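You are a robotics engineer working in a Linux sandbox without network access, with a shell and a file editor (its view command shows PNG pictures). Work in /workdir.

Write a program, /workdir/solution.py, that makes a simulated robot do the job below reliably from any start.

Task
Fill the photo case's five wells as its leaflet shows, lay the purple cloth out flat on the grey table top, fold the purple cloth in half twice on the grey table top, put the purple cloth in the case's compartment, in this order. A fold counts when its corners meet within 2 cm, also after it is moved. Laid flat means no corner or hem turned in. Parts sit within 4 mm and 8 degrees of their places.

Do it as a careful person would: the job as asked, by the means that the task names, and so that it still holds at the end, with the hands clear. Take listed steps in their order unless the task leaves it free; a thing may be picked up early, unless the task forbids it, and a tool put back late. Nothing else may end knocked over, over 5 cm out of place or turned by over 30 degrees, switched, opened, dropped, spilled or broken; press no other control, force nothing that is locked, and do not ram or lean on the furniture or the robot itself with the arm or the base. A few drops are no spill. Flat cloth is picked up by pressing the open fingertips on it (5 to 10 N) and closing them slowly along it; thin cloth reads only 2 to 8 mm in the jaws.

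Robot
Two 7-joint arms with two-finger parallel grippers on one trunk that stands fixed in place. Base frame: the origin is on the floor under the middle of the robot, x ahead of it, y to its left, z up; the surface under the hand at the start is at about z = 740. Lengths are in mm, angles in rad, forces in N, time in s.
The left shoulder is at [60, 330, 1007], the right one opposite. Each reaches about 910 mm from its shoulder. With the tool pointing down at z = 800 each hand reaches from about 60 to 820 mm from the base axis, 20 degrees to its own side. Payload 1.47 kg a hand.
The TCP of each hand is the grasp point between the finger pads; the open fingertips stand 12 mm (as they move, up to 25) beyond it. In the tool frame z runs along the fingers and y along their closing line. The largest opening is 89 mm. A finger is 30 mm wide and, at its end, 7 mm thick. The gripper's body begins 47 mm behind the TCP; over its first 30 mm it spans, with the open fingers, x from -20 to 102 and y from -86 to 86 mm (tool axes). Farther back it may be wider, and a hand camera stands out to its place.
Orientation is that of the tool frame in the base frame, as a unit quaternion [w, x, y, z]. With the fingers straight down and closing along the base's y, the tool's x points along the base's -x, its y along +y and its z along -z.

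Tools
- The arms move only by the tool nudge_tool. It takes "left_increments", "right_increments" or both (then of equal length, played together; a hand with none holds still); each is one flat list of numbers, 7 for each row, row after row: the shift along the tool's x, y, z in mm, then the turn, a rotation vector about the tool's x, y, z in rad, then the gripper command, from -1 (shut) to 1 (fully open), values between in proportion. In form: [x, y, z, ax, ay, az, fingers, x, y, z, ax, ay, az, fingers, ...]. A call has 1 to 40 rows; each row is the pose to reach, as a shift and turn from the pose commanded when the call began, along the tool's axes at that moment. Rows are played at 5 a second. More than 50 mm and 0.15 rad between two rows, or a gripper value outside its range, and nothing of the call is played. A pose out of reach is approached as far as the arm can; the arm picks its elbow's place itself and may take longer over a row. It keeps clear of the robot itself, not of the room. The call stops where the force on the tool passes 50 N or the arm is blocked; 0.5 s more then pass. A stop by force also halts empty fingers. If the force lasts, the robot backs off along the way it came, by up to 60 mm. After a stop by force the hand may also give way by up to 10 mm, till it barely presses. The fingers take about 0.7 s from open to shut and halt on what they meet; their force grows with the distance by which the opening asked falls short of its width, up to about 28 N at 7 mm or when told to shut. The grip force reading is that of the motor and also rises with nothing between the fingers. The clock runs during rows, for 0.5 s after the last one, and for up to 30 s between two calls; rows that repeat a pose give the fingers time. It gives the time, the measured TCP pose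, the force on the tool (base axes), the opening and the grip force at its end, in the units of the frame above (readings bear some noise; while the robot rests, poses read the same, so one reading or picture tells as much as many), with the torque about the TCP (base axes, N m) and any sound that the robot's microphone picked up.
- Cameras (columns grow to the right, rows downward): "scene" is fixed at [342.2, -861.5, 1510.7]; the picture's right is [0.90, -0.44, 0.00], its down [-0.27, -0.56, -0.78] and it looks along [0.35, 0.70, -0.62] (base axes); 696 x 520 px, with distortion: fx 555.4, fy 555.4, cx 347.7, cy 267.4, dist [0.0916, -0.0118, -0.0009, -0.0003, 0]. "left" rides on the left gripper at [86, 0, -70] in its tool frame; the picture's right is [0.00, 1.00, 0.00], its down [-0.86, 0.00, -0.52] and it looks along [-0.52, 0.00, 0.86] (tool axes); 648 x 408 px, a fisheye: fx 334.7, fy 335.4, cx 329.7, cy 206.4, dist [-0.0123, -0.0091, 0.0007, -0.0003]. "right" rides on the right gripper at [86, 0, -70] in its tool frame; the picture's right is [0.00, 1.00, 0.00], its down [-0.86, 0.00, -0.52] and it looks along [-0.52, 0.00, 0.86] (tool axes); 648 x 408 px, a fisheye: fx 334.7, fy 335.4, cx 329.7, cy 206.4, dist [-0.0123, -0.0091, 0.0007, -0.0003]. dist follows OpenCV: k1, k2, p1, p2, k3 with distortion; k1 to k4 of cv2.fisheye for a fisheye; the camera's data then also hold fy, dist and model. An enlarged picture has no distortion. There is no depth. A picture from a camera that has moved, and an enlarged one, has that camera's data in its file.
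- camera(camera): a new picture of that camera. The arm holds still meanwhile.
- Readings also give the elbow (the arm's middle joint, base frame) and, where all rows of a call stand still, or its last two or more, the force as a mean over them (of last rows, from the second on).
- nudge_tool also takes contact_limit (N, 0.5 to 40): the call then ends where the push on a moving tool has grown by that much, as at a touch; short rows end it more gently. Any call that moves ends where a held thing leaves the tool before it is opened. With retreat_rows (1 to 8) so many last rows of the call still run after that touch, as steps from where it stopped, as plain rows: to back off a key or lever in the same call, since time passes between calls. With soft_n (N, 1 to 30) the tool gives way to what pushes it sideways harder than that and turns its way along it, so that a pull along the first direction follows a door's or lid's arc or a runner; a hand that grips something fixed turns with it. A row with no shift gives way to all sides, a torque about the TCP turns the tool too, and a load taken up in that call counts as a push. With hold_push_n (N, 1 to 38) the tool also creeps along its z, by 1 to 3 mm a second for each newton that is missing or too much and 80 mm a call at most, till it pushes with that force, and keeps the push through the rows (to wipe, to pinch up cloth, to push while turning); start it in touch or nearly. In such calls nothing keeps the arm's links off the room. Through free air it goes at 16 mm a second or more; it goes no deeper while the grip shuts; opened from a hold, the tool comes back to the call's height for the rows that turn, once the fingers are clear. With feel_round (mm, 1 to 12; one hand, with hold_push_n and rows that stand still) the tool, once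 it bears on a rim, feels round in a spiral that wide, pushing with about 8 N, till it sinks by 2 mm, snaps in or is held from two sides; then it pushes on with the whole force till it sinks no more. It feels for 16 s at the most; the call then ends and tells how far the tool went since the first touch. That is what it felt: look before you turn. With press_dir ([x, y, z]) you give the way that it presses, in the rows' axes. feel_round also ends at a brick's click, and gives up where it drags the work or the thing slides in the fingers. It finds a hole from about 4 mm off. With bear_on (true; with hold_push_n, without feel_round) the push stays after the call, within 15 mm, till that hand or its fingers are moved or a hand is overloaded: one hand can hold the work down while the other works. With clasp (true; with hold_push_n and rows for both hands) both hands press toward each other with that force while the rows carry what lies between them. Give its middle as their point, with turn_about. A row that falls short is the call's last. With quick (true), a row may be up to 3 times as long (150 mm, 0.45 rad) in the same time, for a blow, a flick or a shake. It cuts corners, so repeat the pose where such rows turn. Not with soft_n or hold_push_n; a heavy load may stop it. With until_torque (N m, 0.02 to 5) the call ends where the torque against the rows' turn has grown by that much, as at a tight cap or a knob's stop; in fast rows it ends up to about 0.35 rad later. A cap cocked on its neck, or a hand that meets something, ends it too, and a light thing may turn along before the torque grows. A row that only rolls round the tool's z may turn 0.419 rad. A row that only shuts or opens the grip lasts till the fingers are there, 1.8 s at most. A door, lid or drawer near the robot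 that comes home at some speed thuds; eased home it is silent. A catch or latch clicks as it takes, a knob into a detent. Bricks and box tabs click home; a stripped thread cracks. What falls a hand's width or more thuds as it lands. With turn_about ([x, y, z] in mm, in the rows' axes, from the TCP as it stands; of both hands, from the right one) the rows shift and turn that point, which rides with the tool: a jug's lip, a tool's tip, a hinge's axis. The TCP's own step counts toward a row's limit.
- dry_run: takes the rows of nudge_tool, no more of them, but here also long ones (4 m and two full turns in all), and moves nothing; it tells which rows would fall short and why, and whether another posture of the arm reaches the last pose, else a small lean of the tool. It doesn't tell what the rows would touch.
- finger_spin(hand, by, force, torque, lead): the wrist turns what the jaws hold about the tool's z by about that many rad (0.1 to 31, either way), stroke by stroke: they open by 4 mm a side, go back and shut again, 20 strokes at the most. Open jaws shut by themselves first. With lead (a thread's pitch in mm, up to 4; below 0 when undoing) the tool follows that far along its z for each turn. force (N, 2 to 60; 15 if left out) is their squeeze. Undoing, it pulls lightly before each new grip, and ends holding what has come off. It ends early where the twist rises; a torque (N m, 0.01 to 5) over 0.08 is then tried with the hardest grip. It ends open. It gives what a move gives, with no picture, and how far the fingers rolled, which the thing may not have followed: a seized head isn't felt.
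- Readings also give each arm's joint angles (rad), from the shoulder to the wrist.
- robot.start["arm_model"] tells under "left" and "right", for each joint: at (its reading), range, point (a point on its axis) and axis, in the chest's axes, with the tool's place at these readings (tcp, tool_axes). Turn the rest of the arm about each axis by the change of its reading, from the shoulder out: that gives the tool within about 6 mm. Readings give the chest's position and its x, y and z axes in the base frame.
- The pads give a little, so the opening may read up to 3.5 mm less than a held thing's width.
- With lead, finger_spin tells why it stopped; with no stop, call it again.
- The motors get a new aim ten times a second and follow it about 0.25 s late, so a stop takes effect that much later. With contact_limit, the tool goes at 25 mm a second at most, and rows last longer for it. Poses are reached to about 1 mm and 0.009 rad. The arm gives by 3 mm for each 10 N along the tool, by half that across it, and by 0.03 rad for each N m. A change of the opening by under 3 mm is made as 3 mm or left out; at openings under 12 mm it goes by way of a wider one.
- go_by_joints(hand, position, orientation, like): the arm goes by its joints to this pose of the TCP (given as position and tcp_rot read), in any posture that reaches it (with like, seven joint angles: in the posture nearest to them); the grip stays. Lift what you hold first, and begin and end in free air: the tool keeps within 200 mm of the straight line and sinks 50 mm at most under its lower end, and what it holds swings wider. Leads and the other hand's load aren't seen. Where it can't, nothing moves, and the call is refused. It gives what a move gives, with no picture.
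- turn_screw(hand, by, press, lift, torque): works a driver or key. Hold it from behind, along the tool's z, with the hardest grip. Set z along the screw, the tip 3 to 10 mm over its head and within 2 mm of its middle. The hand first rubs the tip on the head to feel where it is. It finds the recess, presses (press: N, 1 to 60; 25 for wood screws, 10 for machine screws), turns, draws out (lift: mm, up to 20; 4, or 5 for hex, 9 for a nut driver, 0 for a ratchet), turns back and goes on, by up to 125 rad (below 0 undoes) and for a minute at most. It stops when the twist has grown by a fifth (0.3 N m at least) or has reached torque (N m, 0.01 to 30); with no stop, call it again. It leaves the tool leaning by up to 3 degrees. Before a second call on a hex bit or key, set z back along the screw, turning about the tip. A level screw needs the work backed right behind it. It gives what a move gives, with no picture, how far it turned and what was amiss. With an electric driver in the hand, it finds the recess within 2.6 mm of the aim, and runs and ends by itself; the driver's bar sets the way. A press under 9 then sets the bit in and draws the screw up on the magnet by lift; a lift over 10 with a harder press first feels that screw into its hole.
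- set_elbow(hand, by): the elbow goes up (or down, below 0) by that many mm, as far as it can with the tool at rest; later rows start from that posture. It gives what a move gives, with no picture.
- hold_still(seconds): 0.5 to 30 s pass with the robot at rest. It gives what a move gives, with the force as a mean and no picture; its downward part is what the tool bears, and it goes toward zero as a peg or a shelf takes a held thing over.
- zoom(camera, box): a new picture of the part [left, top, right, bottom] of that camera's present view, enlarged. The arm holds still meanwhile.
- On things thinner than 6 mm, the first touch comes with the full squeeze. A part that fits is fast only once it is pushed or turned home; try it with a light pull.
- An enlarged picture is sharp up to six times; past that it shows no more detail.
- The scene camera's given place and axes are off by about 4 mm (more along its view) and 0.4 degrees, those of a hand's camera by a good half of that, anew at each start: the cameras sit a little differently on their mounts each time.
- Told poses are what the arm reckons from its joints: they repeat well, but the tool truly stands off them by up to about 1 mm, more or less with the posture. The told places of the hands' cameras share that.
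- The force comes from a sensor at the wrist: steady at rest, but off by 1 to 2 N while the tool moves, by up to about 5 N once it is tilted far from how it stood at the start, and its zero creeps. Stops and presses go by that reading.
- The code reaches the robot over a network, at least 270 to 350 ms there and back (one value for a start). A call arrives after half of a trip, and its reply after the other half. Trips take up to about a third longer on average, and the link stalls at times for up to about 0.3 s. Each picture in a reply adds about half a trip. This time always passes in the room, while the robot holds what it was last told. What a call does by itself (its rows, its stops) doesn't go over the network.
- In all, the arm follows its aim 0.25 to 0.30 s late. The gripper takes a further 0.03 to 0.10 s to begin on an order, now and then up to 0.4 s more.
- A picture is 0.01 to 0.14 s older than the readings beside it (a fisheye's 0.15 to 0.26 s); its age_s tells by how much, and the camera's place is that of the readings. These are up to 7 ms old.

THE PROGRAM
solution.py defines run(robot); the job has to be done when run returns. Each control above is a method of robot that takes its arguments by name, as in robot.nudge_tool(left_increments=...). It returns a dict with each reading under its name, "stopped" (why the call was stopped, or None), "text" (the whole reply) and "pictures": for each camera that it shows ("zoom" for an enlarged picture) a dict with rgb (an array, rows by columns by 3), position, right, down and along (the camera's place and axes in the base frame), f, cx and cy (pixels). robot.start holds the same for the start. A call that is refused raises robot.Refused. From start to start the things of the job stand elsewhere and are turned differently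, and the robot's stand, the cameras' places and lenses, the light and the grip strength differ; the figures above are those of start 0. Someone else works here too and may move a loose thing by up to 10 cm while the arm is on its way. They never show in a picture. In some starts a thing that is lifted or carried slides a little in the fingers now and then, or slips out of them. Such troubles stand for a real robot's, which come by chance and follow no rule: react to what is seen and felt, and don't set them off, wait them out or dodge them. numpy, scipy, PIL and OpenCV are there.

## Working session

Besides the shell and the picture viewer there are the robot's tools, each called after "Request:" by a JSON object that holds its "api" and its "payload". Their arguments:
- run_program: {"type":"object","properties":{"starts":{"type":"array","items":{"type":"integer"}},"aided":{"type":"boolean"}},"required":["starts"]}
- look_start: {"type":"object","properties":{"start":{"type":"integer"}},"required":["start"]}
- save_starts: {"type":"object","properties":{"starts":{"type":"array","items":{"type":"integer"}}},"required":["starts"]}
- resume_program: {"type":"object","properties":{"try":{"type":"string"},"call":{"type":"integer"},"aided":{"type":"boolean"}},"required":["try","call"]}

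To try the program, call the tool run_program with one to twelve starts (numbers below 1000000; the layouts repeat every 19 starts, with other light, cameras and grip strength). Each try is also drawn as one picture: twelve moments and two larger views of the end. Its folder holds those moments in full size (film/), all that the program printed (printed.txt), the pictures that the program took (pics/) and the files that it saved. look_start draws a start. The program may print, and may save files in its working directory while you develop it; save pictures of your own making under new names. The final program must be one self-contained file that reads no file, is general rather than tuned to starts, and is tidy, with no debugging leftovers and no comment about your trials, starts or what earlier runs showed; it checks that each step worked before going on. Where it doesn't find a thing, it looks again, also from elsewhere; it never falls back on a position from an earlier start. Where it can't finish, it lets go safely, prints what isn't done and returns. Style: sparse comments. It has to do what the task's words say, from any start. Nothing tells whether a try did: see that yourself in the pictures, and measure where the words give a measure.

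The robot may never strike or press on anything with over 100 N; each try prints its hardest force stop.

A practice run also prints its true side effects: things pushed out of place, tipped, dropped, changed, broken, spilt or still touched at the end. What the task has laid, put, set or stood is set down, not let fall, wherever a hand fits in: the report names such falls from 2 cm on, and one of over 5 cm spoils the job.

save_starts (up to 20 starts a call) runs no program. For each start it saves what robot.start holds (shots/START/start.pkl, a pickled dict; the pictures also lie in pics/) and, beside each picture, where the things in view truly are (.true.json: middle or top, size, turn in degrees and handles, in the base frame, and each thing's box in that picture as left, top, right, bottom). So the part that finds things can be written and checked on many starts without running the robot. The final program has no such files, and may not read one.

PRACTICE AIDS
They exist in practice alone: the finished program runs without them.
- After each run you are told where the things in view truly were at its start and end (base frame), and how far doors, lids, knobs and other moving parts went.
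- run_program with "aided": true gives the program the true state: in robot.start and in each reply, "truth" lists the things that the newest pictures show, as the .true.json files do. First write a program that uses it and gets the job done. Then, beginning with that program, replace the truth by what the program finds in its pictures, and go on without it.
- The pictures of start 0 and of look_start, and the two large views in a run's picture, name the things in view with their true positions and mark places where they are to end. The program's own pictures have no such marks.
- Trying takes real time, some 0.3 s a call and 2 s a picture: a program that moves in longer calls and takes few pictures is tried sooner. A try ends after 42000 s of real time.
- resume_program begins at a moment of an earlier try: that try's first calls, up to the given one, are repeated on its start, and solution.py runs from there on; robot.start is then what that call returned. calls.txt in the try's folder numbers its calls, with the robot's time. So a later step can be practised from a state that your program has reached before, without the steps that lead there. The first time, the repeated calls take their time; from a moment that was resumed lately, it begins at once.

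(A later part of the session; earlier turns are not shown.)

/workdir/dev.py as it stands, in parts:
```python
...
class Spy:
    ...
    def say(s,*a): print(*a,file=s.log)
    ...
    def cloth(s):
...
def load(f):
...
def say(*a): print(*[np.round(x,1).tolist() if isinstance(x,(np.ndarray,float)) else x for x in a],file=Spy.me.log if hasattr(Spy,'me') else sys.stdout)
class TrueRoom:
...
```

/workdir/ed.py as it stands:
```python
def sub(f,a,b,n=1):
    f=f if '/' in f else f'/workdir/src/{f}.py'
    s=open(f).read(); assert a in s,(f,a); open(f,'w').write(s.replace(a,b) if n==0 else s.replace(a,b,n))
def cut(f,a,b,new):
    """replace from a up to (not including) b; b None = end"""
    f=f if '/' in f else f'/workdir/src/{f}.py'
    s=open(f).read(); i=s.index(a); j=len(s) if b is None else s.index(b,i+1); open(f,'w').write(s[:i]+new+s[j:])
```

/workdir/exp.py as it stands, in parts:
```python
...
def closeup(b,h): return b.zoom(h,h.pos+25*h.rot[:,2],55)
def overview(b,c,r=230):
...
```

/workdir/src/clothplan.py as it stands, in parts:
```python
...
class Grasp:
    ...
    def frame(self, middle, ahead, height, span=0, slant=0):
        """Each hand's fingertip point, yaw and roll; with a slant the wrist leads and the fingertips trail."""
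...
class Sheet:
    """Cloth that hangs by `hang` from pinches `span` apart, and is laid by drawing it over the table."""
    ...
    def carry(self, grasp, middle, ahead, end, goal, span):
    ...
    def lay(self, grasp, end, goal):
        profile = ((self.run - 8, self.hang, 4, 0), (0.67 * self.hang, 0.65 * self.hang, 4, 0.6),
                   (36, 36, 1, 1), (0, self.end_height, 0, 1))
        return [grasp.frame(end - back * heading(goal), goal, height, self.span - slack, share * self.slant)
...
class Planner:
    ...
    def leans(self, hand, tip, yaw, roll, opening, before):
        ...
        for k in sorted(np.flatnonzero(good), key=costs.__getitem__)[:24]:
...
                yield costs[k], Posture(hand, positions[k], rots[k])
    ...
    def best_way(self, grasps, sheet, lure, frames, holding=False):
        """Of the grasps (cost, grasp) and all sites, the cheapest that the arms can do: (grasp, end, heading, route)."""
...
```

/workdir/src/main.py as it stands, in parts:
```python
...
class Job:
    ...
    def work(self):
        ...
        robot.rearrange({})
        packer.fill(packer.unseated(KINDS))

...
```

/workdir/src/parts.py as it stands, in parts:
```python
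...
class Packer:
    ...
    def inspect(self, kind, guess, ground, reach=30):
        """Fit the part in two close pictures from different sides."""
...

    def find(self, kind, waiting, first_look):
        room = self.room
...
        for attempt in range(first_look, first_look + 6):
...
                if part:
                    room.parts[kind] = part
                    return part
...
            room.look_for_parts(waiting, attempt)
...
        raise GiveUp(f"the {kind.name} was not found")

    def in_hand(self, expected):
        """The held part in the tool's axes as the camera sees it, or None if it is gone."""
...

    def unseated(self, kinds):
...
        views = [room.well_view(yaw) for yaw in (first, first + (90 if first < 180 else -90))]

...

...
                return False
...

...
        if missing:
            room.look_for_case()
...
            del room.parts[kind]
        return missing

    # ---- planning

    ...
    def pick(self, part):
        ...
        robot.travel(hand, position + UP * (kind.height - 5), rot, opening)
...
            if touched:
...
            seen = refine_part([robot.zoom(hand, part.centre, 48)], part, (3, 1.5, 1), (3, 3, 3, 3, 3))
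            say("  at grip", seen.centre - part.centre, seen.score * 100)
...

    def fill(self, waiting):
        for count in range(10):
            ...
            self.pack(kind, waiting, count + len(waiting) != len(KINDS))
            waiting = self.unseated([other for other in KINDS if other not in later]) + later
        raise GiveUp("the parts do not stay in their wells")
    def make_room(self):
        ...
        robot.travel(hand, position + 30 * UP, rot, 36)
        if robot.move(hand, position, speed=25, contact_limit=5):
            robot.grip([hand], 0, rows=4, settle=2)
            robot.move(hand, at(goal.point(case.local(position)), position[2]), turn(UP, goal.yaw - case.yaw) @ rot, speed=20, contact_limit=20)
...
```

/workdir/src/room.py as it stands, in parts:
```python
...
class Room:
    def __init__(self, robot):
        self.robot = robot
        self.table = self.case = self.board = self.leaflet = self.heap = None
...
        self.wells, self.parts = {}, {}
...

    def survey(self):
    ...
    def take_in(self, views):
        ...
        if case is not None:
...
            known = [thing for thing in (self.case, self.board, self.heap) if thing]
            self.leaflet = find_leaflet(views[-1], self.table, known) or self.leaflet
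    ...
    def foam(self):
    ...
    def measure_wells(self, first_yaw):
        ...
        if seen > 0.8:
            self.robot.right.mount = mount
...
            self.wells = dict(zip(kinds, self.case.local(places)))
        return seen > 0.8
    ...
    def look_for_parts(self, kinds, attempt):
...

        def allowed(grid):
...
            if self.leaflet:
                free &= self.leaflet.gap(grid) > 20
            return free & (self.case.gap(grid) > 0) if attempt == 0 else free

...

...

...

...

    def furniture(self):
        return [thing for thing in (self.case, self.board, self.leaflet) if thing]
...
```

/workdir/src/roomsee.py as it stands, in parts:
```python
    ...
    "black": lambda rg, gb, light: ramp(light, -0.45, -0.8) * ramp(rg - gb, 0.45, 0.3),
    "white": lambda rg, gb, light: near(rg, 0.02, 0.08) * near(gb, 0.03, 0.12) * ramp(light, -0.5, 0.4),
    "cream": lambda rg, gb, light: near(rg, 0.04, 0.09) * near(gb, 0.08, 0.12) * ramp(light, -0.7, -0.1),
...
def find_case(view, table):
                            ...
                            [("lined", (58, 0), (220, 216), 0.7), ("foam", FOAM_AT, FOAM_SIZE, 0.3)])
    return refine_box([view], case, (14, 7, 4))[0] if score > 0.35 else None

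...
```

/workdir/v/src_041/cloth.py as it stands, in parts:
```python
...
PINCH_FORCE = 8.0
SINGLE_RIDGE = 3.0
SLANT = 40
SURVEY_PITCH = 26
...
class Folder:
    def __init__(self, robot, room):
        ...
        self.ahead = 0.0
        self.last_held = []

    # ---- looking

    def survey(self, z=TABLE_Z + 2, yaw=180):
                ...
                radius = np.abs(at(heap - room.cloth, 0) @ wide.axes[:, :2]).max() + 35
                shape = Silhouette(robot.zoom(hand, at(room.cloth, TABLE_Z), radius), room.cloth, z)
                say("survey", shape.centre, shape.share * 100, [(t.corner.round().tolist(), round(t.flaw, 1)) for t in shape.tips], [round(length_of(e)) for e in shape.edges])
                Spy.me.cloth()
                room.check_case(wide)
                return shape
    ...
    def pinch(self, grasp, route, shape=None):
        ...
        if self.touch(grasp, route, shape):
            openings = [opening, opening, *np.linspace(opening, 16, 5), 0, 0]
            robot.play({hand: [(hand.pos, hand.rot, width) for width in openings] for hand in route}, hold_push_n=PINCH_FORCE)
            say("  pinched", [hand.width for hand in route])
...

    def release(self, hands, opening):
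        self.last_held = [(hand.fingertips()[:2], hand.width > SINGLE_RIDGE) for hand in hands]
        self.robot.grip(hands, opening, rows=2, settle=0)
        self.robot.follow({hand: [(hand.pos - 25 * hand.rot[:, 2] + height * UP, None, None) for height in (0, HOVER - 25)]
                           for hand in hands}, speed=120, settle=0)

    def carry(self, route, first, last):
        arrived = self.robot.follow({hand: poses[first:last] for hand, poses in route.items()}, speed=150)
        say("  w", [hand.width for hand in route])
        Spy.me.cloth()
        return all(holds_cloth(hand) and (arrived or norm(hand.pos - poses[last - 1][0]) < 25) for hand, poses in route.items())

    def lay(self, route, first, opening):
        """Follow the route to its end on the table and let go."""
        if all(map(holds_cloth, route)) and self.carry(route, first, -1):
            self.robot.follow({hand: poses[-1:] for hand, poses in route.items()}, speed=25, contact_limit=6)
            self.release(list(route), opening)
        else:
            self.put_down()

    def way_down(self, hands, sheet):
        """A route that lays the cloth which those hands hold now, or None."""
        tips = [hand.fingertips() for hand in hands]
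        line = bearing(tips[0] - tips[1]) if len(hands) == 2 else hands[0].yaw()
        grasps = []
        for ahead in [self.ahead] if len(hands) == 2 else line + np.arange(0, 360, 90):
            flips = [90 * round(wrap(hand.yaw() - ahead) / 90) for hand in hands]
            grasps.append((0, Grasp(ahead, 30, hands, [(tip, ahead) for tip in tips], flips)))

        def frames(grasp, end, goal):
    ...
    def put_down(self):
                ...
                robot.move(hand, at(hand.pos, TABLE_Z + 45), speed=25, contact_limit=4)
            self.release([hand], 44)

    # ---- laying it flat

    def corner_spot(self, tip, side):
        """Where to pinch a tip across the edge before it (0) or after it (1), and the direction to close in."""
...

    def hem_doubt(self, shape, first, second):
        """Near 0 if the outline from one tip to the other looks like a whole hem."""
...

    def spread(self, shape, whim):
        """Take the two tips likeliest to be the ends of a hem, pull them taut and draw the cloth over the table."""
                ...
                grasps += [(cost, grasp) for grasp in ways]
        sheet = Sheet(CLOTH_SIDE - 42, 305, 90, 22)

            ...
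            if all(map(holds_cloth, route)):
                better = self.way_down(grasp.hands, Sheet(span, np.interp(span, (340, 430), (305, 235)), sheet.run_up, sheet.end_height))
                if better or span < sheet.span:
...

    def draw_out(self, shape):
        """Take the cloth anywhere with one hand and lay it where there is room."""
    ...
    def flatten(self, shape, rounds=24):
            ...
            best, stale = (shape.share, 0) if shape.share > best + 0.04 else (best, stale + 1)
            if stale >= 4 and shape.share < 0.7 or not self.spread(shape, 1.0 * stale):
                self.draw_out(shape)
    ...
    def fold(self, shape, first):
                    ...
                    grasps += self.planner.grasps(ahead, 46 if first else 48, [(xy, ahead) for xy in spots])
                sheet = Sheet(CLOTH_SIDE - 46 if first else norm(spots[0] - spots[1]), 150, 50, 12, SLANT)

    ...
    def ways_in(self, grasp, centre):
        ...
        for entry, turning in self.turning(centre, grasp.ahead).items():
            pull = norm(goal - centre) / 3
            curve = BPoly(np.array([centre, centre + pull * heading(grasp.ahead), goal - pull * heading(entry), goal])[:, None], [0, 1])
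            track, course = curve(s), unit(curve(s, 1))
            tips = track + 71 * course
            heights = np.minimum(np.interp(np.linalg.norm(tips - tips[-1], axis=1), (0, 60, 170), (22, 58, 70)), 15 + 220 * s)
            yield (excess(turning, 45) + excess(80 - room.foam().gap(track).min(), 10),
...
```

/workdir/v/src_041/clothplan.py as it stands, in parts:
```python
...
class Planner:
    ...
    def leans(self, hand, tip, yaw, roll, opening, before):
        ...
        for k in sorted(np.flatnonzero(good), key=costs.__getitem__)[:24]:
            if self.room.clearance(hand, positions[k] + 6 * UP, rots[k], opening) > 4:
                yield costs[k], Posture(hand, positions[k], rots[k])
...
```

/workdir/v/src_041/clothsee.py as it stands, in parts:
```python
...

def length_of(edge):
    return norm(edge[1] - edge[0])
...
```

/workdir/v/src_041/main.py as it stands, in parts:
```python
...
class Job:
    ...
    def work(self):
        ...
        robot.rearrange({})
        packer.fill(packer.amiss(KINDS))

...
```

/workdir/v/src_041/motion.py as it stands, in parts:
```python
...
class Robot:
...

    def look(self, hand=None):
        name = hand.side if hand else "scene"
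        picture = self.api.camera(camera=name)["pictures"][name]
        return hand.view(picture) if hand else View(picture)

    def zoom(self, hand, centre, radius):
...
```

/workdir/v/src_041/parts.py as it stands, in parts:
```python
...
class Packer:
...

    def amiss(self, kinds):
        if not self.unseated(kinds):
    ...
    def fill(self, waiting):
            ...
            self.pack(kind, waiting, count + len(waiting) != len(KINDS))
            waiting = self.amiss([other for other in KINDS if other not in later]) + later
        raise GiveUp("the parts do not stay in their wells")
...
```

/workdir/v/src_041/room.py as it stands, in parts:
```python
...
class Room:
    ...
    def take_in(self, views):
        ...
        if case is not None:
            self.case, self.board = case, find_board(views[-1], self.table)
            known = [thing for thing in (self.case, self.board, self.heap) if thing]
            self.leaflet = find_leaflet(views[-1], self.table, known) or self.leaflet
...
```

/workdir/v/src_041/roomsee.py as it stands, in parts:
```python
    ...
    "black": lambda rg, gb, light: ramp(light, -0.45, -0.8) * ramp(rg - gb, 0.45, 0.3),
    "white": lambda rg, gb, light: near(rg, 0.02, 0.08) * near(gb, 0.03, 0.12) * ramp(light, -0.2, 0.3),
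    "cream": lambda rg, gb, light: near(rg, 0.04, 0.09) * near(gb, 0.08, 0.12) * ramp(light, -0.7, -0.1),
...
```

View /workdir/v/a.png

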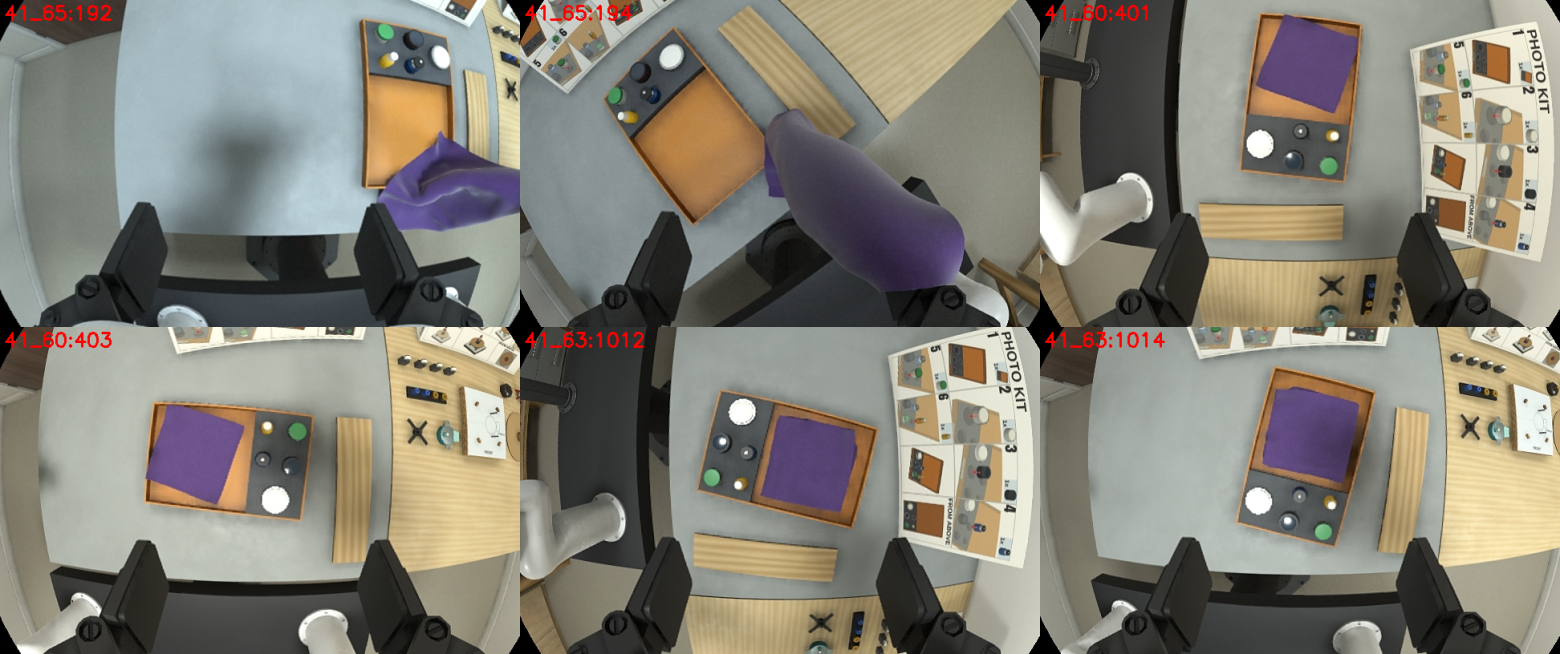

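```bash
cd /workdir && cp -r src v/src_041 && cat > v/p1.py <<'E'
from ed import *
# ---- parts: spotting, picking, seat check
sub('roomsee','ramp(light, -0.2, 0.3)','ramp(light, -0.5, 0.4)')
sub('room','''        self.wells, self.parts = {}, {}
''','''        self.wells, self.parts = {}, {}
        self.sightings, self.false_leads = [], []
''')
sub('room','''        self.table = self.case = self.board = self.leaflet = self.heap = None
        self.cloth = None
''','''        self.table = self.case = self.board = self.leaflet = self.heap = None
        self.cloth = self.overview = None
''')
sub('room','''            self.case, self.board = case, find_board(views[-1], self.table)
''','''            self.case, self.board, self.overview = case, find_board(views[-1], self.table), views[-1]
''')
sub('room','''            self.robot.right.mount = mount
''','''            self.robot.right.mount = mount
            self.overview.remount(mount)
            self.case = find_case(self.overview, self.table) or self.case
''')
cut('room','        def allowed(grid):','    def furniture(self):','''        def allowed(grid):
            free = (self.table.gap(grid) < (15 if attempt < 2 else 90)) & (grid[..., 0] < corner[0] + 450)
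            free &= np.linalg.norm(grid - hand.shoulder[:2], axis=-1) < 730
            if self.leaflet:
                free &= self.leaflet.gap(grid) > 20
            return free & (self.case.gap(grid) > 0) if attempt == 0 else free

        self.sightings = [part for part in spot_parts(view, kinds, allowed, self.ground) if part.score > 0.12]
        self.parts.update({kind: leads[0] for kind in kinds if (leads := self.leads(kind))})
        for kind in kinds: say("  spotted", kind.name, [(p.centre[:2].round().tolist(), round(p.score * 100)) for p in self.leads(kind)])  # dev

    def leads(self, kind):
        """The sightings of that kind, the most promising first."""
        def promise(part):
            def here(others):
                return [other for other in others if norm((other.centre - part.centre)[:2]) < 24]

            rival = any(other.score > part.score for other in here(self.sightings))
            refuted = sum(other.kind is kind for other in here(self.false_leads))
            return part.score - 0.15 * rival - 0.25 * refuted - 0.3 * (self.foam().gap(part.centre) < 10)

        return sorted((part for part in self.sightings if part.kind is kind), key=promise, reverse=True)

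''')
cut('parts','    def find(self, kind, waiting, first_look):','    def in_hand(','''    def find(self, kind, waiting, first_look):
        room = self.room
        leads = [room.parts[kind]] if kind in room.parts else []
        for attempt in range(first_look, first_look + 6):
            for lead in leads:
                part = self.inspect(kind, lead.centre, room.ground(lead.centre))
                if part:
                    room.parts[kind] = part
                    return part
                room.false_leads.append(lead)
            room.look_for_parts(waiting, attempt)
            leads = room.leads(kind)[:2]
        raise GiveUp(f"the {kind.name} was not found")

''')
cut('parts','    def unseated(self, kinds):','    # ---- planning','''    def unseated(self, kinds):
        """Those of the kinds that are not seen in their wells, neither in two pictures of all wells nor from close by."""
        room, first = self.room, self.hand.twist()
        views = [room.well_view(yaw) for yaw in (first, first + (90 if first < 180 else -90))]

        def seat(kind):
            return Part(kind, at(room.well(kind), CASE_TOP - WELL_DEPTH + kind.height / 2), UP)

        def is_home(part, play):
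            if part is None or part.score < 0.35:
                return False
            offset = part.centre - seat(part.kind).centre
            say("  seated?", part.kind.name, offset, part.tilt, part.score * 100)
            return norm(offset[:2]) < play and abs(offset[2]) < 4 and part.tilt < 8

        missing = [kind for kind in kinds
                   if not is_home(refine_part(views, seat(kind), (6, 4, 2.5, 1.5), (20, 20, 20, 0.3, 0.3), WELL_DEPTH + 2), 6)]
        if missing:
            room.look_for_case()
        missing = [kind for kind in missing if not is_home(self.inspect(kind, seat(kind).centre, CASE_TOP - WELL_DEPTH, 14), 12)]
        room.parts.update({kind: seat(kind) for kind in kinds})
        for kind in missing:
            del room.parts[kind]
        return missing

''')
sub('parts','''        if robot.move(hand, position, speed=25, contact_limit=5):
            seen =''','''        touched = not robot.move(hand, position, speed=25, contact_limit=5)
        if norm(hand.pos - position) < 5:
            if touched:
                robot.move(hand, hand.pos + 1.5 * UP, settle=0)
            seen =''')
cut('parts','    def amiss(self, kinds):','    def fill(','')
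sub('parts','self.amiss(','self.unseated(')
sub('main','packer.amiss(','packer.unseated(')
# ---- planner: clearance while closing
sub('clothplan','''            if self.room.clearance(hand, positions[k] + 6 * UP, rots[k], opening) > 4:''','''            widths = (opening,) if before or roll else (opening, opening / 2, 0)
            if all(self.room.clearance(hand, positions[k] + 6 * UP, rots[k], width) > 4 for width in widths):''')
E
PYTHONPATH=. python3 v/p1.py; cat > v/t10.py <<'E'
exec(open('dev.py').read())
class X: pass
for run,ns in (('60',(401,403,405)),('63',(1012,1014,1016)),('59',sorted(int(f[-7:-4]) for f in glob.glob('runs/041_start59/pk/3[2-9]*.pkl')))):
    x=X(); x.no=int(run); T=TrueRoom(x); vs=sorted(glob.glob(f'runs/041_start{run}/pk/00*.pkl'))
    casts={v.side:colour_cast(v) for v in map(load,vs[:2])}
    for n in ns:
        v=load(f'runs/041_start{run}/pk/{n:03d}.pkl'); v.cast=casts[v.side]
        if v.model!='fisheye': continue
        s,c=match_box(v,T.table,CASE_TOP,CASE_SIZE,[("lined", (58, 0), (220, 216), 0.7), ("foam", FOAM_AT, FOAM_SIZE, 0.3)])
        g=at(T.case.point(lattice((-40,-95),(155,95),5)),766); t=v.tone(g)
        print(run,n,v.side,round(s,2),c.centre,c.yaw,T.case.centre,T.case.yaw,'purple',np.percentile(likeness(t,'purple'),[50,75]).round(2),'or',np.percentile(likeness(t,'orange'),[75,85,95]).round(2),'foam',likeness(v.tone(at(T.case.point(lattice((-160,-100),(-55,100),5)),766)),'foam').mean().round(2))
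E
python3 v/t10.py; ./lx 041_start59 326 400 150 | grep -v "^\[" | tail -30
```

```text
60 401 right 0.35 [ 470.5 -100. ] 84 [478. -64.] 64.0 purple [1. 1.] or [0. 0. 1.] foam 0.46
60 403 right 0.31 [ 475.5 -100. ] 84 [478. -64.] 64.0 purple [1. 1.] or [0. 0. 1.] foam 0.43
60 405 right 0.29 [ 480.5 -105. ] 84 [478. -64.] 64.0 purple [1. 1.] or [0. 0. 1.] foam 0.37
63 1012 right 0.33 [ 510.5 -195. ] -15 [ 514. -195.] -14.0 purple [1. 1.] or [0.   0.65 1.  ] foam 0.73
63 1014 right 0.3 [ 515.5 -195. ] -15 [ 514. -195.] -14.0 purple [1. 1.] or [0.   0.49 1.  ] foam 0.67
63 1016 right 0.33 [ 515.5 -200. ] -15 [ 514. -195.] -14.0 purple [1. 1.] or [0.   0.67 1.  ] foam 0.72
59 326 right 0.33 [ 485.5 -255. ] 9 [ 480. -259.] 10.0 purple [1. 1.] or [0. 1. 1.] foam 0.63
59 330 right 0.35 [ 480.5 -255. ] 9 [ 480. -259.] 10.0 purple [1. 1.] or [0. 1. 1.] foam 0.7
59 333 right 0.35 [ 480.5 -255. ] 9 [ 480. -259.] 10.0 purple [1. 1.] or [0. 1. 1.] foam 0.69
59 340 right 0.35 [ 480.5 -255. ] 9 [ 480. -259.] 10.0 purple [1. 1.] or [0. 1. 1.] foam 0.7
59 346 right 0.32 [ 485.5 -255. ] 9 [ 480. -259.] 10.0 purple [1. 1.] or [0.   0.91 1.  ] foam 0.62
survey [530,-243] 25 [([468,-346],0),([628,-311],0),([593,-140],0),([428,-180],0)] [169,166,173,171]
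   true [[598,-148,756],[592,-149,746],[590,-141,747],[595,-144,755]] 0.27 759 d [12,8,10,5,14,11]
  room [649,-106] [477,-257] 9.9 [528,-243]
  room [649,-106] [477,-257] 10 [528,-242]
  inside -10
  oblong [166,168,171,173] 2 2.1969 -2.1969
PHASE check
  seated? puck light [-0.3,2.5,0.9] 0.1 70
  seated? macro lens [0.4,3.5,-0.7] 0 81
  seated? ball head [-0,3,1.8] 0.9 33
  seated? putty pot [0.9,3.7,1.4] 0.1 93
  seated? lens spray [-0.4,3.3,1.5] 0 93
  room [649,-106] [477,-257] 10 [528,-243]
  seated? puck light [-0.7,2.6,0.7] 0.2 70
  seated? macro lens [0,3.7,0.7] 0.2 88
  seated? ball head [0.8,4.2,0.8] 0.5 82
  seated? putty pot [0.5,3.7,0.9] 0.1 92
  seated? lens spray [-0.5,3.1,0.3] 0.1 88
  spotted putty pot [365,-347,784] 0 69
  spotted ball head [363,-279,789] 68 40
  spotted macro lens [769,361,765] 68 39
STOPPED the right hand cannot get a view of [769. 361. 765.]
END 5 898
```

```bash
cd /workdir && cat > v/p2.py <<'E'
from ed import *
sub('roomsee','if score > 0.35 else None','if score > 0.2 else None')
sub('clothplan','''        profile = ((self.run - 8, self.hang, 4, 0), (0.67 * self.hang, 0.65 * self.hang, 4, 0.6),
''','''        """A shallow glide first, so that the table sweeps the lower hem backward instead of tucking it under."""
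        profile = ((self.run - 8, self.hang + 2, 4, 0), (self.hang - 10, self.hang - 26, 4, 0.3),
''')
sub('cloth','''            openings = [opening, opening, *np.linspace(opening, 16, 5), 0, 0]
''','''            openings = [opening, opening, *np.linspace(opening, 18, 6), *LAST_OPENINGS]
''')
sub('cloth','''SINGLE_RIDGE = 3.0
''','''LAST_OPENINGS = (14, 14, 10, 10, 6.5, 6.5, 3, 3, 0)  # A quick squeeze would push a lower layer out of the ridge.
SINGLE_RIDGE = 3.0
''')
sub('cloth','''                shape = Silhouette(robot.zoom(hand, at(room.cloth, TABLE_Z), radius), room.cloth, z)
''','''                shape = Silhouette(robot.zoom(hand, at(room.cloth, TABLE_Z), radius), room.cloth, z)
                if shape.share < 0.03:
                    continue
''')
sub('cloth','150, 50, 12, SLANT)','150, 95, 12, SLANT)')
sub('cloth','Sheet(CLOTH_SIDE - 42, 305, 90, 22)','Sheet(CLOTH_SIDE - 42, 300, 100, 22)')
sub('cloth','(340, 430), (305, 235)','(340, 430), (300, 235)')
sub('cloth','''            pull = norm(goal - centre) / 3
            curve = BPoly(np.array([centre, centre + pull * heading(grasp.ahead), goal - pull * heading(entry), goal])[:, None], [0, 1])
            track, course = curve(s), unit(curve(s, 1))
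            tips = track + 71 * course
''','''            # Dragged cloth follows like a trailer with its axle behind the middle.
            first, last = centre - 45 * heading(grasp.ahead), goal - 45 * heading(entry)
            pull = norm(last - first) / 3
            curve = BPoly(np.array([first, first + pull * heading(grasp.ahead), last - pull * heading(entry), last])[:, None], [0, 1])
            course = unit(curve(s, 1))
            track, tips = curve(s) + 45 * course, curve(s) + 116 * course
''')
E
PYTHONPATH=. python3 v/p2.py
cat > v/t11.py <<'E'
exec(open('dev.py').read())
def cover(v):
    pos,rot,w=v.tool; out=[]
    for b in finger_blocks(w)[::4]:
        pts=pos+skin([b+[[2],[-2]]],4)@rot.T
        bare=View.__new__(View); bare.__dict__.update(v.__dict__); bare.tool=None; bare.__dict__.pop('raw_tone',None)
        out.append((likeness(bare.tone(pts),'purple')>0.7).mean())
    return max(out)
res=[]
for run in sorted(glob.glob('runs/041_start*')):
    fs=sorted(glob.glob(run+'/pk/*.pkl')); casts={v.side:colour_cast(v) for v in map(load,fs[:2])}
    for f in fs:
        v=load(f)
        if v.model=='fisheye': v.cast=casts[v.side]; res.append((round(cover(v),2),run[-2:],v.n,v.width))
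print(len(res),sorted(res)[-10:])
E
python3 v/t11.py
cat > solution.py <<'E'
exec(open('/workdir/v/head.py').read())
def go():
    x.cloth(); b.look(R); closeup(b,R); b.look()
    p=R.pos.copy()
    b.move(R,R.pos+40*UP,opening=89); b.look(R); x.cloth(); say(R.force)
    b.move(R,at(R.pos+[25,0,0],790),opening=14); b.move(R,at(R.pos,760),speed=25,contact_limit=4)
    b.play({R:[(R.pos,R.rot,w) for w in (14,14,25,40,55,70,89,89)]},hold_push_n=7); x.cloth(); b.look(R)
    b.move(R,R.pos+90*UP,speed=100); x.cloth(); b.look(R)
E
```

```text
315 [(np.float64(0.01), '63', 393, 19.4), (np.float64(0.01), '63', 402, 45.7), (np.float64(0.01), '63', 415, 46.4), (np.float64(0.01), '63', 595, 18.7), (np.float64(0.01), '63', 707, 20.2), (np.float64(0.01), '63', 966, 47.2), (np.float64(0.02), '67', 300, 47.2), (np.float64(0.03), '59', 286, 45.4), (np.float64(0.15), '60', 371, 46.3), (np.float64(0.78), '65', 194, 88.9)]
```

Request:
{"api": "resume_program", "payload": {"try": "041_start65", "call": 190, "aided": true}}

```text
start 65: the program ran to its end; ended at 398 s after 11 calls; force stops 0; side effects: none; picture: runs/044_start65/film.png
truly, at the start (base frame, mm): orange photo case middle [563.0, -163.0, 753.0], turned 89.0 degrees; puck light middle [625.0, -403.0, 765.0], turned -148.0 degrees; macro lens middle [373.0, -375.0, 768.0], turned -90.0 degrees; ball head middle [455.0, -292.0, 766.0], turned -69.0 degrees; putty pot middle [549.0, -375.0, 767.0], turned -90.0 degrees; lens spray middle [597.0, -299.0, 762.0], turned -177.0 degrees; purple cloth middle [420.0, 127.0, 758.0], its own corners [[447.0, 248.0, 741.0], [481.0, 125.0, 741.0], [297.0, 87.0, 760.0], [389.0, 33.0, 790.0]], 24% lying open; grey table top top [699.0, -10.0, 740.0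], turned 90.0 degrees; case's compartment top [507.0, -162.0, 745.0], turned 89.0 degrees; narrow plywood board middle [505.0, -375.0, 744.0], turned -90.0 degrees
truly, at the end (base frame, mm): orange photo case middle [563.0, -163.0, 753.0], turned 89.0 degrees; puck light middle [669.0, -233.0, 768.0], turned -119.0 degrees; macro lens middle [697.0, -165.0, 771.0], turned -107.0 degrees; ball head middle [640.0, -157.0, 780.0], turned -115.0 degrees; putty pot middle [698.0, -95.0, 770.0], turned -91.0 degrees; lens spray middle [639.0, -94.0, 783.0], turned 136.0 degrees; purple cloth middle [373.0, 136.0, 745.0], its own corners [[533.0, 237.0, 751.0], [342.0, 232.0, 741.0], [310.0, -48.0, 741.0], [353.0, -4.0, 742.0]], 49% lying open; grey table top top [699.0, -10.0, 740.0], turned 90.0 degrees; case's compartment top [507.0, -162.0, 745.0], turned 89.0 degrees; narrow plywood board middle [505.0, -375.0, 744.0], turned -90.0 degrees
```

```bash
cd /workdir && ./ll 1; python3 pk.py 044_start65 3 520 $(ls runs/044_start65/pk | sed 's/.pkl//; s/^0*//')
```

```text
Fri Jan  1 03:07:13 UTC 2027
== runs/044_start65
   true [[533,237,751],[342,232,741],[308,-53,741],[380,0,747]] 0.49 769 d [191,287,90,282,367,235]
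   true [[533,237,751],[342,232,741],[310,-48,741],[353,-2,741]] 0.49 769 d [191,282,63,299,362,234]
   true [[533,237,751],[342,232,741],[310,-48,741],[353,-4,742]] 0.49 769 d [191,282,62,301,362,236]
0
runs/044_start65 6
```

View /workdir/v/a.png

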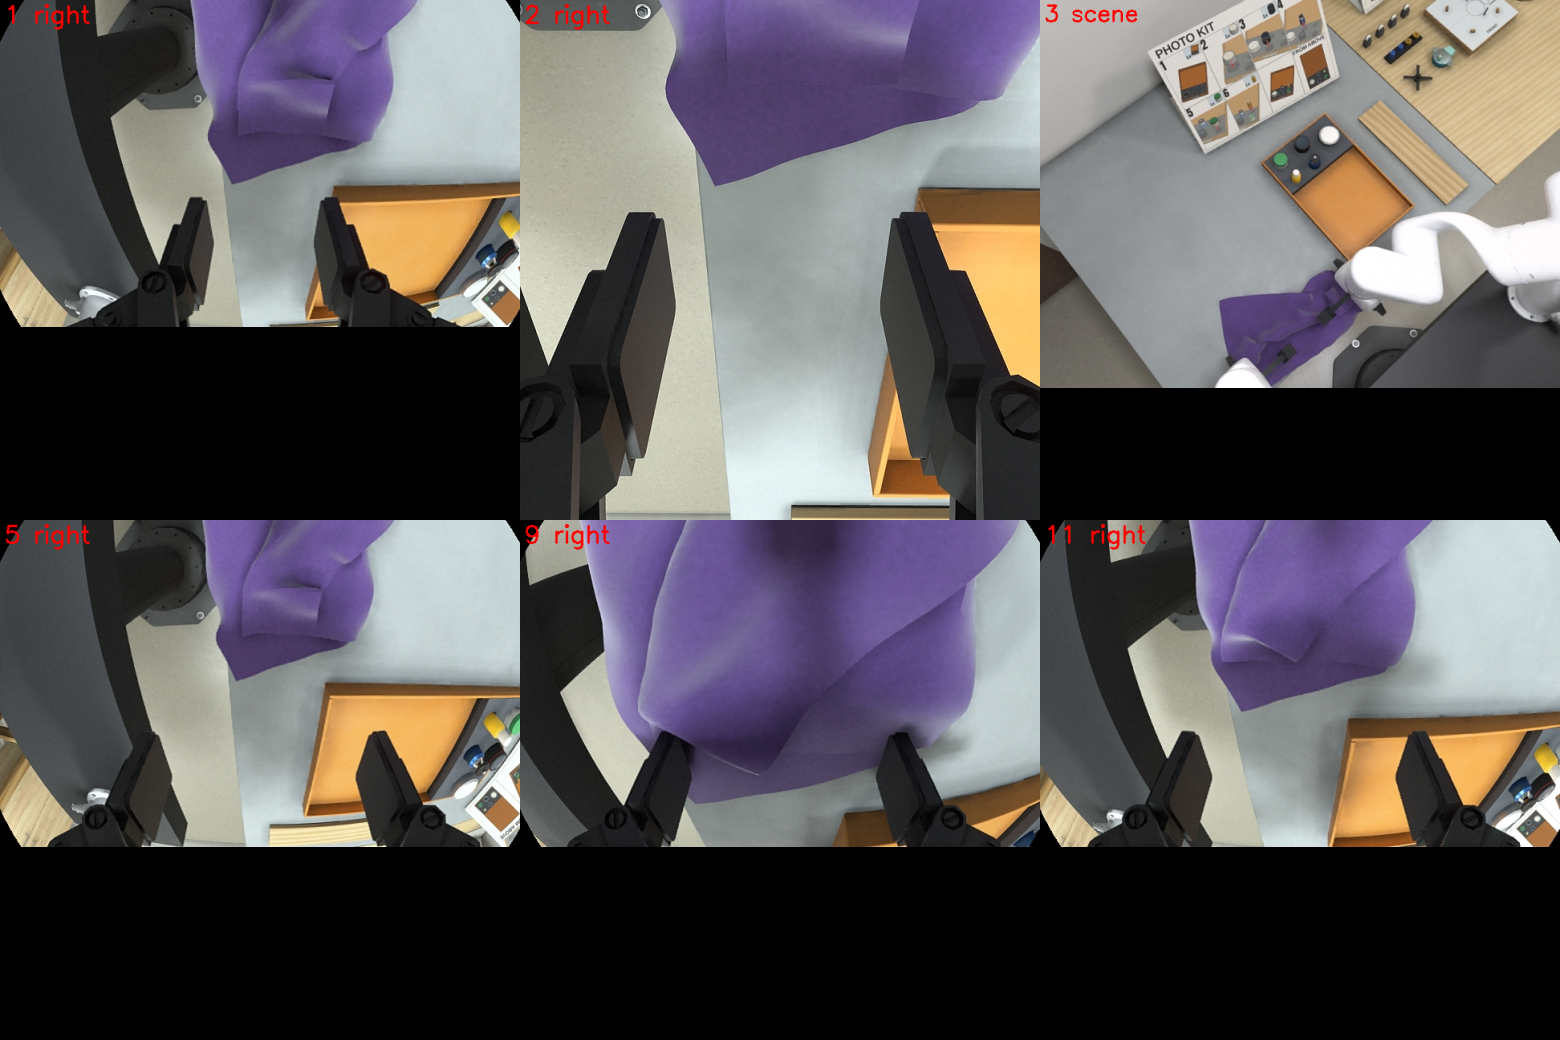

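```bash
cd /workdir; cat > v/p3.py <<'E'
from ed import *
cut('cloth','    def release(self, hands, opening):','    def carry(self, route','''    def release(self, hands, opening):
        robot = self.robot
        robot.grip(hands, opening, rows=2, settle=0)
        robot.follow({hand: [(hand.pos - 25 * hand.rot[:, 2] + height * UP, None, None) for height in (0, HOVER - 25)]
                      for hand in hands}, speed=120, settle=0)
        for hand in hands:
            self.shed(hand)

    def shed(self, hand):
        """If the cloth clings to an open finger, rub it off on the table."""
        robot = self.robot
        for force in (6, 9, 12):
            if not clings(robot.look(hand, bare=True), hand):
                return
            say("  snag", hand.side)
            robot.move(hand, rot=tool_axes(hand.yaw()), opening=14)
            robot.move(hand, at(hand.pos, TABLE_Z + 20), speed=25, contact_limit=4)
            robot.grip([hand], 75, rows=6, hold_push_n=force)
            robot.move(hand, hand.pos + 90 * UP, speed=120)

    def smooth_down(self, hands, opening):
        """Land the leading hem backing up, so that it points ahead; then press the ridges flat and draw out the slack."""
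        robot, ahead = self.robot, at(heading(self.ahead), 0)
        robot.follow({hand: [(hand.pos - 27 * ahead - 30 * UP, None, None)] for hand in hands}, speed=25, settle=0, contact_limit=4)
        Spy.me.cloth()
        robot.play({hand: [(hand.pos + 32 * ramp(row, 3, 7) * ahead, hand.rot, opening * ramp(row, 0, 4)) for row in range(9)]
                    for hand in hands}, hold_push_n=5)

''')
cut('cloth','    def lay(self, route, first, opening):','    def way_down(','''    def lay(self, route, first, opening, smooth=False):
        """Follow the route to its end on the table and let go."""
        if all(map(holds_cloth, route)) and self.carry(route, first, -1):
            self.robot.follow({hand: poses[-1:] for hand, poses in route.items()}, speed=25, contact_limit=6)
            self.last_held = [(hand.fingertips()[:2], hand.width > SINGLE_RIDGE) for hand in route]
            if smooth:
                self.smooth_down(route, opening)
            self.release(list(route), opening)
        else:
            self.put_down()

''')
sub('cloth','''            self.release([hand], 44)
''','''            self.last_held = []
            self.release([hand], 44)
''')
sub('motion','''    def look(self, hand=None):
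        name = hand.side if hand else "scene"
        picture = self.api.camera(camera=name)["pictures"][name]
        return hand.view(picture) if hand else View(picture)
''','''    def look(self, hand, bare=False):
        """A wide picture; unless bare, the gripper is masked in it."""
        picture = self.api.camera(camera=hand.side)["pictures"][hand.side]
        return View(picture, cast=hand.cast) if bare else hand.view(picture)
''')
sub('clothsee','def length_of(edge):','''def clings(view, hand):
    """Whether cloth hides a good part of a finger pad."""
    pads = [hand.pos + skin([block + [[2], [-2]]], 4) @ hand.rot.T for block in finger_blocks(hand.width)[::4]]
    return any((likeness(view.tone(pad), "purple") > 0.7).mean() > 0.3 for pad in pads)


def length_of(edge):''')
cut('cloth','    def corner_spot(','    def hem_doubt(','''    def corner_spot(self, tip, side, inset, reach):
        """Where to pinch a tip across the edge before it (0) or after it (1), and the direction to close in."""
        along = tip.sides[side]
        inward = left_of(along) * (1 if side else -1)
        reach = np.clip(8 + (inset + 25) / np.tan(np.radians(tip.angle + 0.1)), reach, reach + 40)
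        return tip.corner + reach * along + inset * inward, bearing(-inward)

''')
cut('cloth','    def spread(self, shape, whim):','    def draw_out(','''    NEAT = (42.5, 40, 46, 276, 28, True)  # dev

    def spread(self, shape, whim, neat):
        """Take the two tips likeliest to be the ends of a hem, pull them taut and draw the cloth over the table."""
        robot, grasps, sure = self.robot, [], set()
        inset, reach, opening, hang, end_height, smooth = self.NEAT if neat else (18, 20, 50, 300, 22, False)
        for first, second in permutations(shape.tips, 2):
            spots, doubt = [self.corner_spot(first, 1, inset, reach), self.corner_spot(second, 0, inset, reach)], self.hem_doubt(shape, first, second)
            if norm(spots[0][0] - spots[1][0]) > 115 and min(shape.depth(xy) for xy, _ in spots) > 6 and (doubt < 2.5 or not neat):
                ways = self.planner.grasps(bearing(spots[1][0] - spots[0][0]) - 90, opening, spots)
                sure.update(ways if doubt < 0.8 and shape.share > 0.75 else [])
                cost = 2 * doubt + whim * self.chance.random()
                grasps += [(cost, grasp) for grasp in ways]
        sheet = Sheet(CLOTH_SIDE - 2 - 2 * reach, hang, 100, end_height)

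        def frames(grasp, end, goal):
            middle, span = grasp.middle - 60 * heading(grasp.ahead), grasp.span - 6
            return [grasp.start, grasp.frame(middle, grasp.ahead, 140, span),
                    *sheet.carry(grasp, middle, grasp.ahead, end, goal, span), *sheet.lay(grasp, end, goal)]

        way = self.planner.best_way(sorted(grasps, key=lambda item: item[0])[:120], sheet, anywhere, frames)
        if way is None:
            return False
        say("  neat", neat)
        grasp, end, self.ahead, route = way
        if not self.pinch(grasp, route):
            return True
        self.room.cloth = end - sheet.hang / 2 * heading(self.ahead)
        if self.carry(route, 1, -4) and grasp not in sure:
            apart = at(heading(self.ahead + 90), 0) * (470 - grasp.span) / 2
            robot.follow({hand: [(hand.pos + side * apart, None, None)] for hand, side in zip(grasp.hands, grasp.sides)},
                         speed=20, settle=0, contact_limit=3)
            span = norm(robot.left.fingertips() - robot.right.fingertips()) - 4
            say("  span", span, [hand.width for hand in route])
            Spy.me.cloth()
            if all(map(holds_cloth, route)):
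                better = self.way_down(grasp.hands, Sheet(span, hang - 65 * ramp(span - sheet.span, 40, 130), sheet.run_up, end_height))
                if better or span < sheet.span:
                    self.lay(better, 0, opening, smooth) if better else self.put_down()
                    return True
        self.lay(route, -4, opening, smooth)
        return True

''')
sub('cloth','''            if stale >= 4 and shape.share < 0.7 or not self.spread(shape, 1.0 * stale):''','''            if stale >= 4 and shape.share < 0.7 or not any(self.spread(shape, stale, neat) for neat in (True, False)):''')
E
PYTHONPATH=. python3 v/p3.py
cat > solution.py <<'E'
exec(open('/workdir/v/head.py').read())
def go():
    s=f.survey(); f.is_flat(s)
    for v in ((42.5,40,46,276,28,True),(42.5,64,46,276,28,True),(42.5,22,46,276,28,True)):
        f.NEAT=v; say('PHASE',v); f.spread(s,0,True); s=f.survey(); say('flat',f.is_flat(s))
E
```

```text
(no output)
```

Request:
{"api": "resume_program", "payload": {"try": "029_start13", "call": 32, "aided": true}}

```text
start 13: the program ran to its end; ended at 228 s after 51 calls; force stops 0; side effects: none; picture: runs/045_start13/film.png
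truly, at the start (base frame, mm): orange photo case middle [437.0, -180.0, 753.0], turned -95.0 degrees; puck light middle [522.0, -393.0, 765.0], turned -111.0 degrees; macro lens middle [273.0, -375.0, 768.0], turned -90.0 degrees; ball head middle [337.0, -375.0, 777.0], turned -90.0 degrees; putty pot middle [448.0, -403.0, 767.0], turned -139.0 degrees; lens spray middle [362.0, -307.0, 762.0], turned -140.0 degrees; purple cloth middle [389.0, 92.0, 757.0], its own corners [[389.0, 211.0, 741.0], [443.0, 95.0, 741.0], [311.0, -6.0, 789.0], [334.0, 15.0, 753.0]], 22% lying open; grey table top top [599.0, -10.0, 740.0], turned 90.0 degrees; case's compartment top [493.0, -184.0, 745.0], turned -95.0 degrees; narrow plywood board middle [405.0, -375.0, 744.0], turned -90.0 degrees
truly, at the end (base frame, mm): orange photo case middle [437.0, -180.0, 753.0], turned -95.0 degrees; puck light middle [522.0, -393.0, 765.0], turned -111.0 degrees; macro lens middle [273.0, -375.0, 768.0], turned -90.0 degrees; ball head middle [337.0, -375.0, 777.0], turned -90.0 degrees; putty pot middle [448.0, -403.0, 767.0], turned -139.0 degrees; lens spray middle [362.0, -307.0, 762.0], turned -140.0 degrees; purple cloth middle [507.0, 170.0, 743.0], its own corners [[735.0, 210.0, 747.0], [468.0, 397.0, 741.0], [270.0, 116.0, 741.0], [562.0, -51.0, 742.0]], 90% lying open; grey table top top [599.0, -10.0, 740.0], turned 90.0 degrees; case's compartment top [493.0, -184.0, 745.0], turned -95.0 degrees; narrow plywood board middle [405.0, -375.0, 744.0], turned -90.0 degrees; cross coupler middle [545.0, -535.0, 753.0], turned -45.0 degrees; nylon spacer middle [640.0, -530.0, 758.0], turned -90.0 degrees
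```

```bash
cd /workdir && ./ll 1; python3 surveys.py '045*' 400
```

```text
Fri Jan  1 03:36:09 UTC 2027
== runs/045_start13
   true [[631,298,741],[304,370,741],[212,44,741],[542,-26,741]] 0.97 748 d [335,339,337,336,490,462]
survey [424.2,172] 98.9 [([544,-25],0),([631,297],0),([311,375],0.2),([217,45],0)] [339,331,337,344]
   true [[631,298,741],[304,370,741],[212,44,741],[542,-26,741]] 0.97 748 d [335,339,337,336,490,462]
  oblong [331.3,337,338.8,343.5] 2.8 3 -4.3938
PHASE (42.5,40,46,276,28,True)
  way 0.7 [('r',[514,25],-106),('l',[582,267],78)] -16 -> [605,90] 330 
  neat True
  pinched [2,2]
   true [[608,297,752],[321,372,741],[228,46,741],[521,-18,741]] 0.88 761 d [297,339,300,327,456,438]
   true [[373,408,1045],[320,436,759],[146,148,751],[206,131,1025]] 0.17 1058 d [292,337,281,324,453,420]
   true [[669,244,780],[435,370,741],[267,76,741],[499,-44,763]] 0.82 796 d [269,339,262,335,437,419]
   true [[686,233,751],[462,350,741],[296,53,741],[521,-56,742]] 0.77 771 d [253,340,250,333,430,410]
survey [500.1,143.5] 84.6 [([546,-71],0),([707,226],0.2),([460,362],0),([287,61],0)] [290,336,283,343]
   true [[700,224,747],[469,349,741],[300,53,741],[520,-53,741]] 0.83 778 d [263,341,244,330,435,405]
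flat False
PHASE (42.5,64,46,276,28,True)
  way 0.7 [('l',[467,285],242),('r',[356,95],240)] -210 -> [305,235] 150 
  neat True
  pinched [2,2]
   true [[692,228,743],[481,344,741],[307,51,741],[498,-43,741]] 0.74 772 d [241,341,213,333,424,387]
   true [[740,177,786],[716,185,993],[539,-98,991],[552,-85,780]] 0.1 1054 d [209,334,212,323,398,381]
   true [[631,245,741],[426,353,741],[263,62,741],[470,-45,742]] 0.73 792 d [232,334,233,332,411,400]
   true [[603,259,741],[418,359,743],[234,73,742],[438,-30,742]] 0.72 777 d [210,340,229,333,413,390]
survey [385.4,193.2] 80.5 [([421,-20],0.1),([586,278],0.2),([350,411],0.2),([179,106],0.2)] [272,338,276,336]
   true [[584,273,741],[397,373,744],[219,81,744],[423,-17,742]] 0.78 771 d [212,342,226,332,412,391]
flat False
PHASE (42.5,22,46,276,28,True)
  way 0.9 [('r',[396,21],-120),('l',[538,276],65)] -29 -> [605,105] 330 
  neat True
  pinched [8,6.8]
   true [[578,278,741],[404,370,747],[222,82,741],[412,-6,741]] 0.7 773 d [197,341,209,329,406,376]
   true [[378,429,1010],[357,464,772],[187,173,738],[214,147,1014]] 0.15 1056 d [241,339,279,326,420,424]
   true [[674,259,747],[442,415,741],[271,120,741],[506,-25,749]] 0.83 793 d [280,341,276,330,426,445]
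   true [[687,240,751],[468,397,741],[270,116,741],[526,-25,741]] 0.8 771 d [270,344,292,310,435,426]
survey [499.4,175.2] 91.7 [([567,-51],0.2),([745,208],1.5),([469,400],0),([273,118],0)] [319,332,302,344]
   true [[735,210,747],[468,397,741],[270,116,741],[562,-51,742]] 0.9 769 d [326,344,336,313,474,458]
flat False
[38] {right: 17, left: 17, hold_push_n: 8.0} real=88.2/668 t=201.4 L[540.3,275.5,766.7] F[0.0,0.2,0.8] w6.8 R[398.2,21.6,767.7] F[-1.6,-1.0,5.6] w8.0 !! ['stopped in row 13 (left hand): the held thing left the tool; the commanded pose is now the measured one']
0
```

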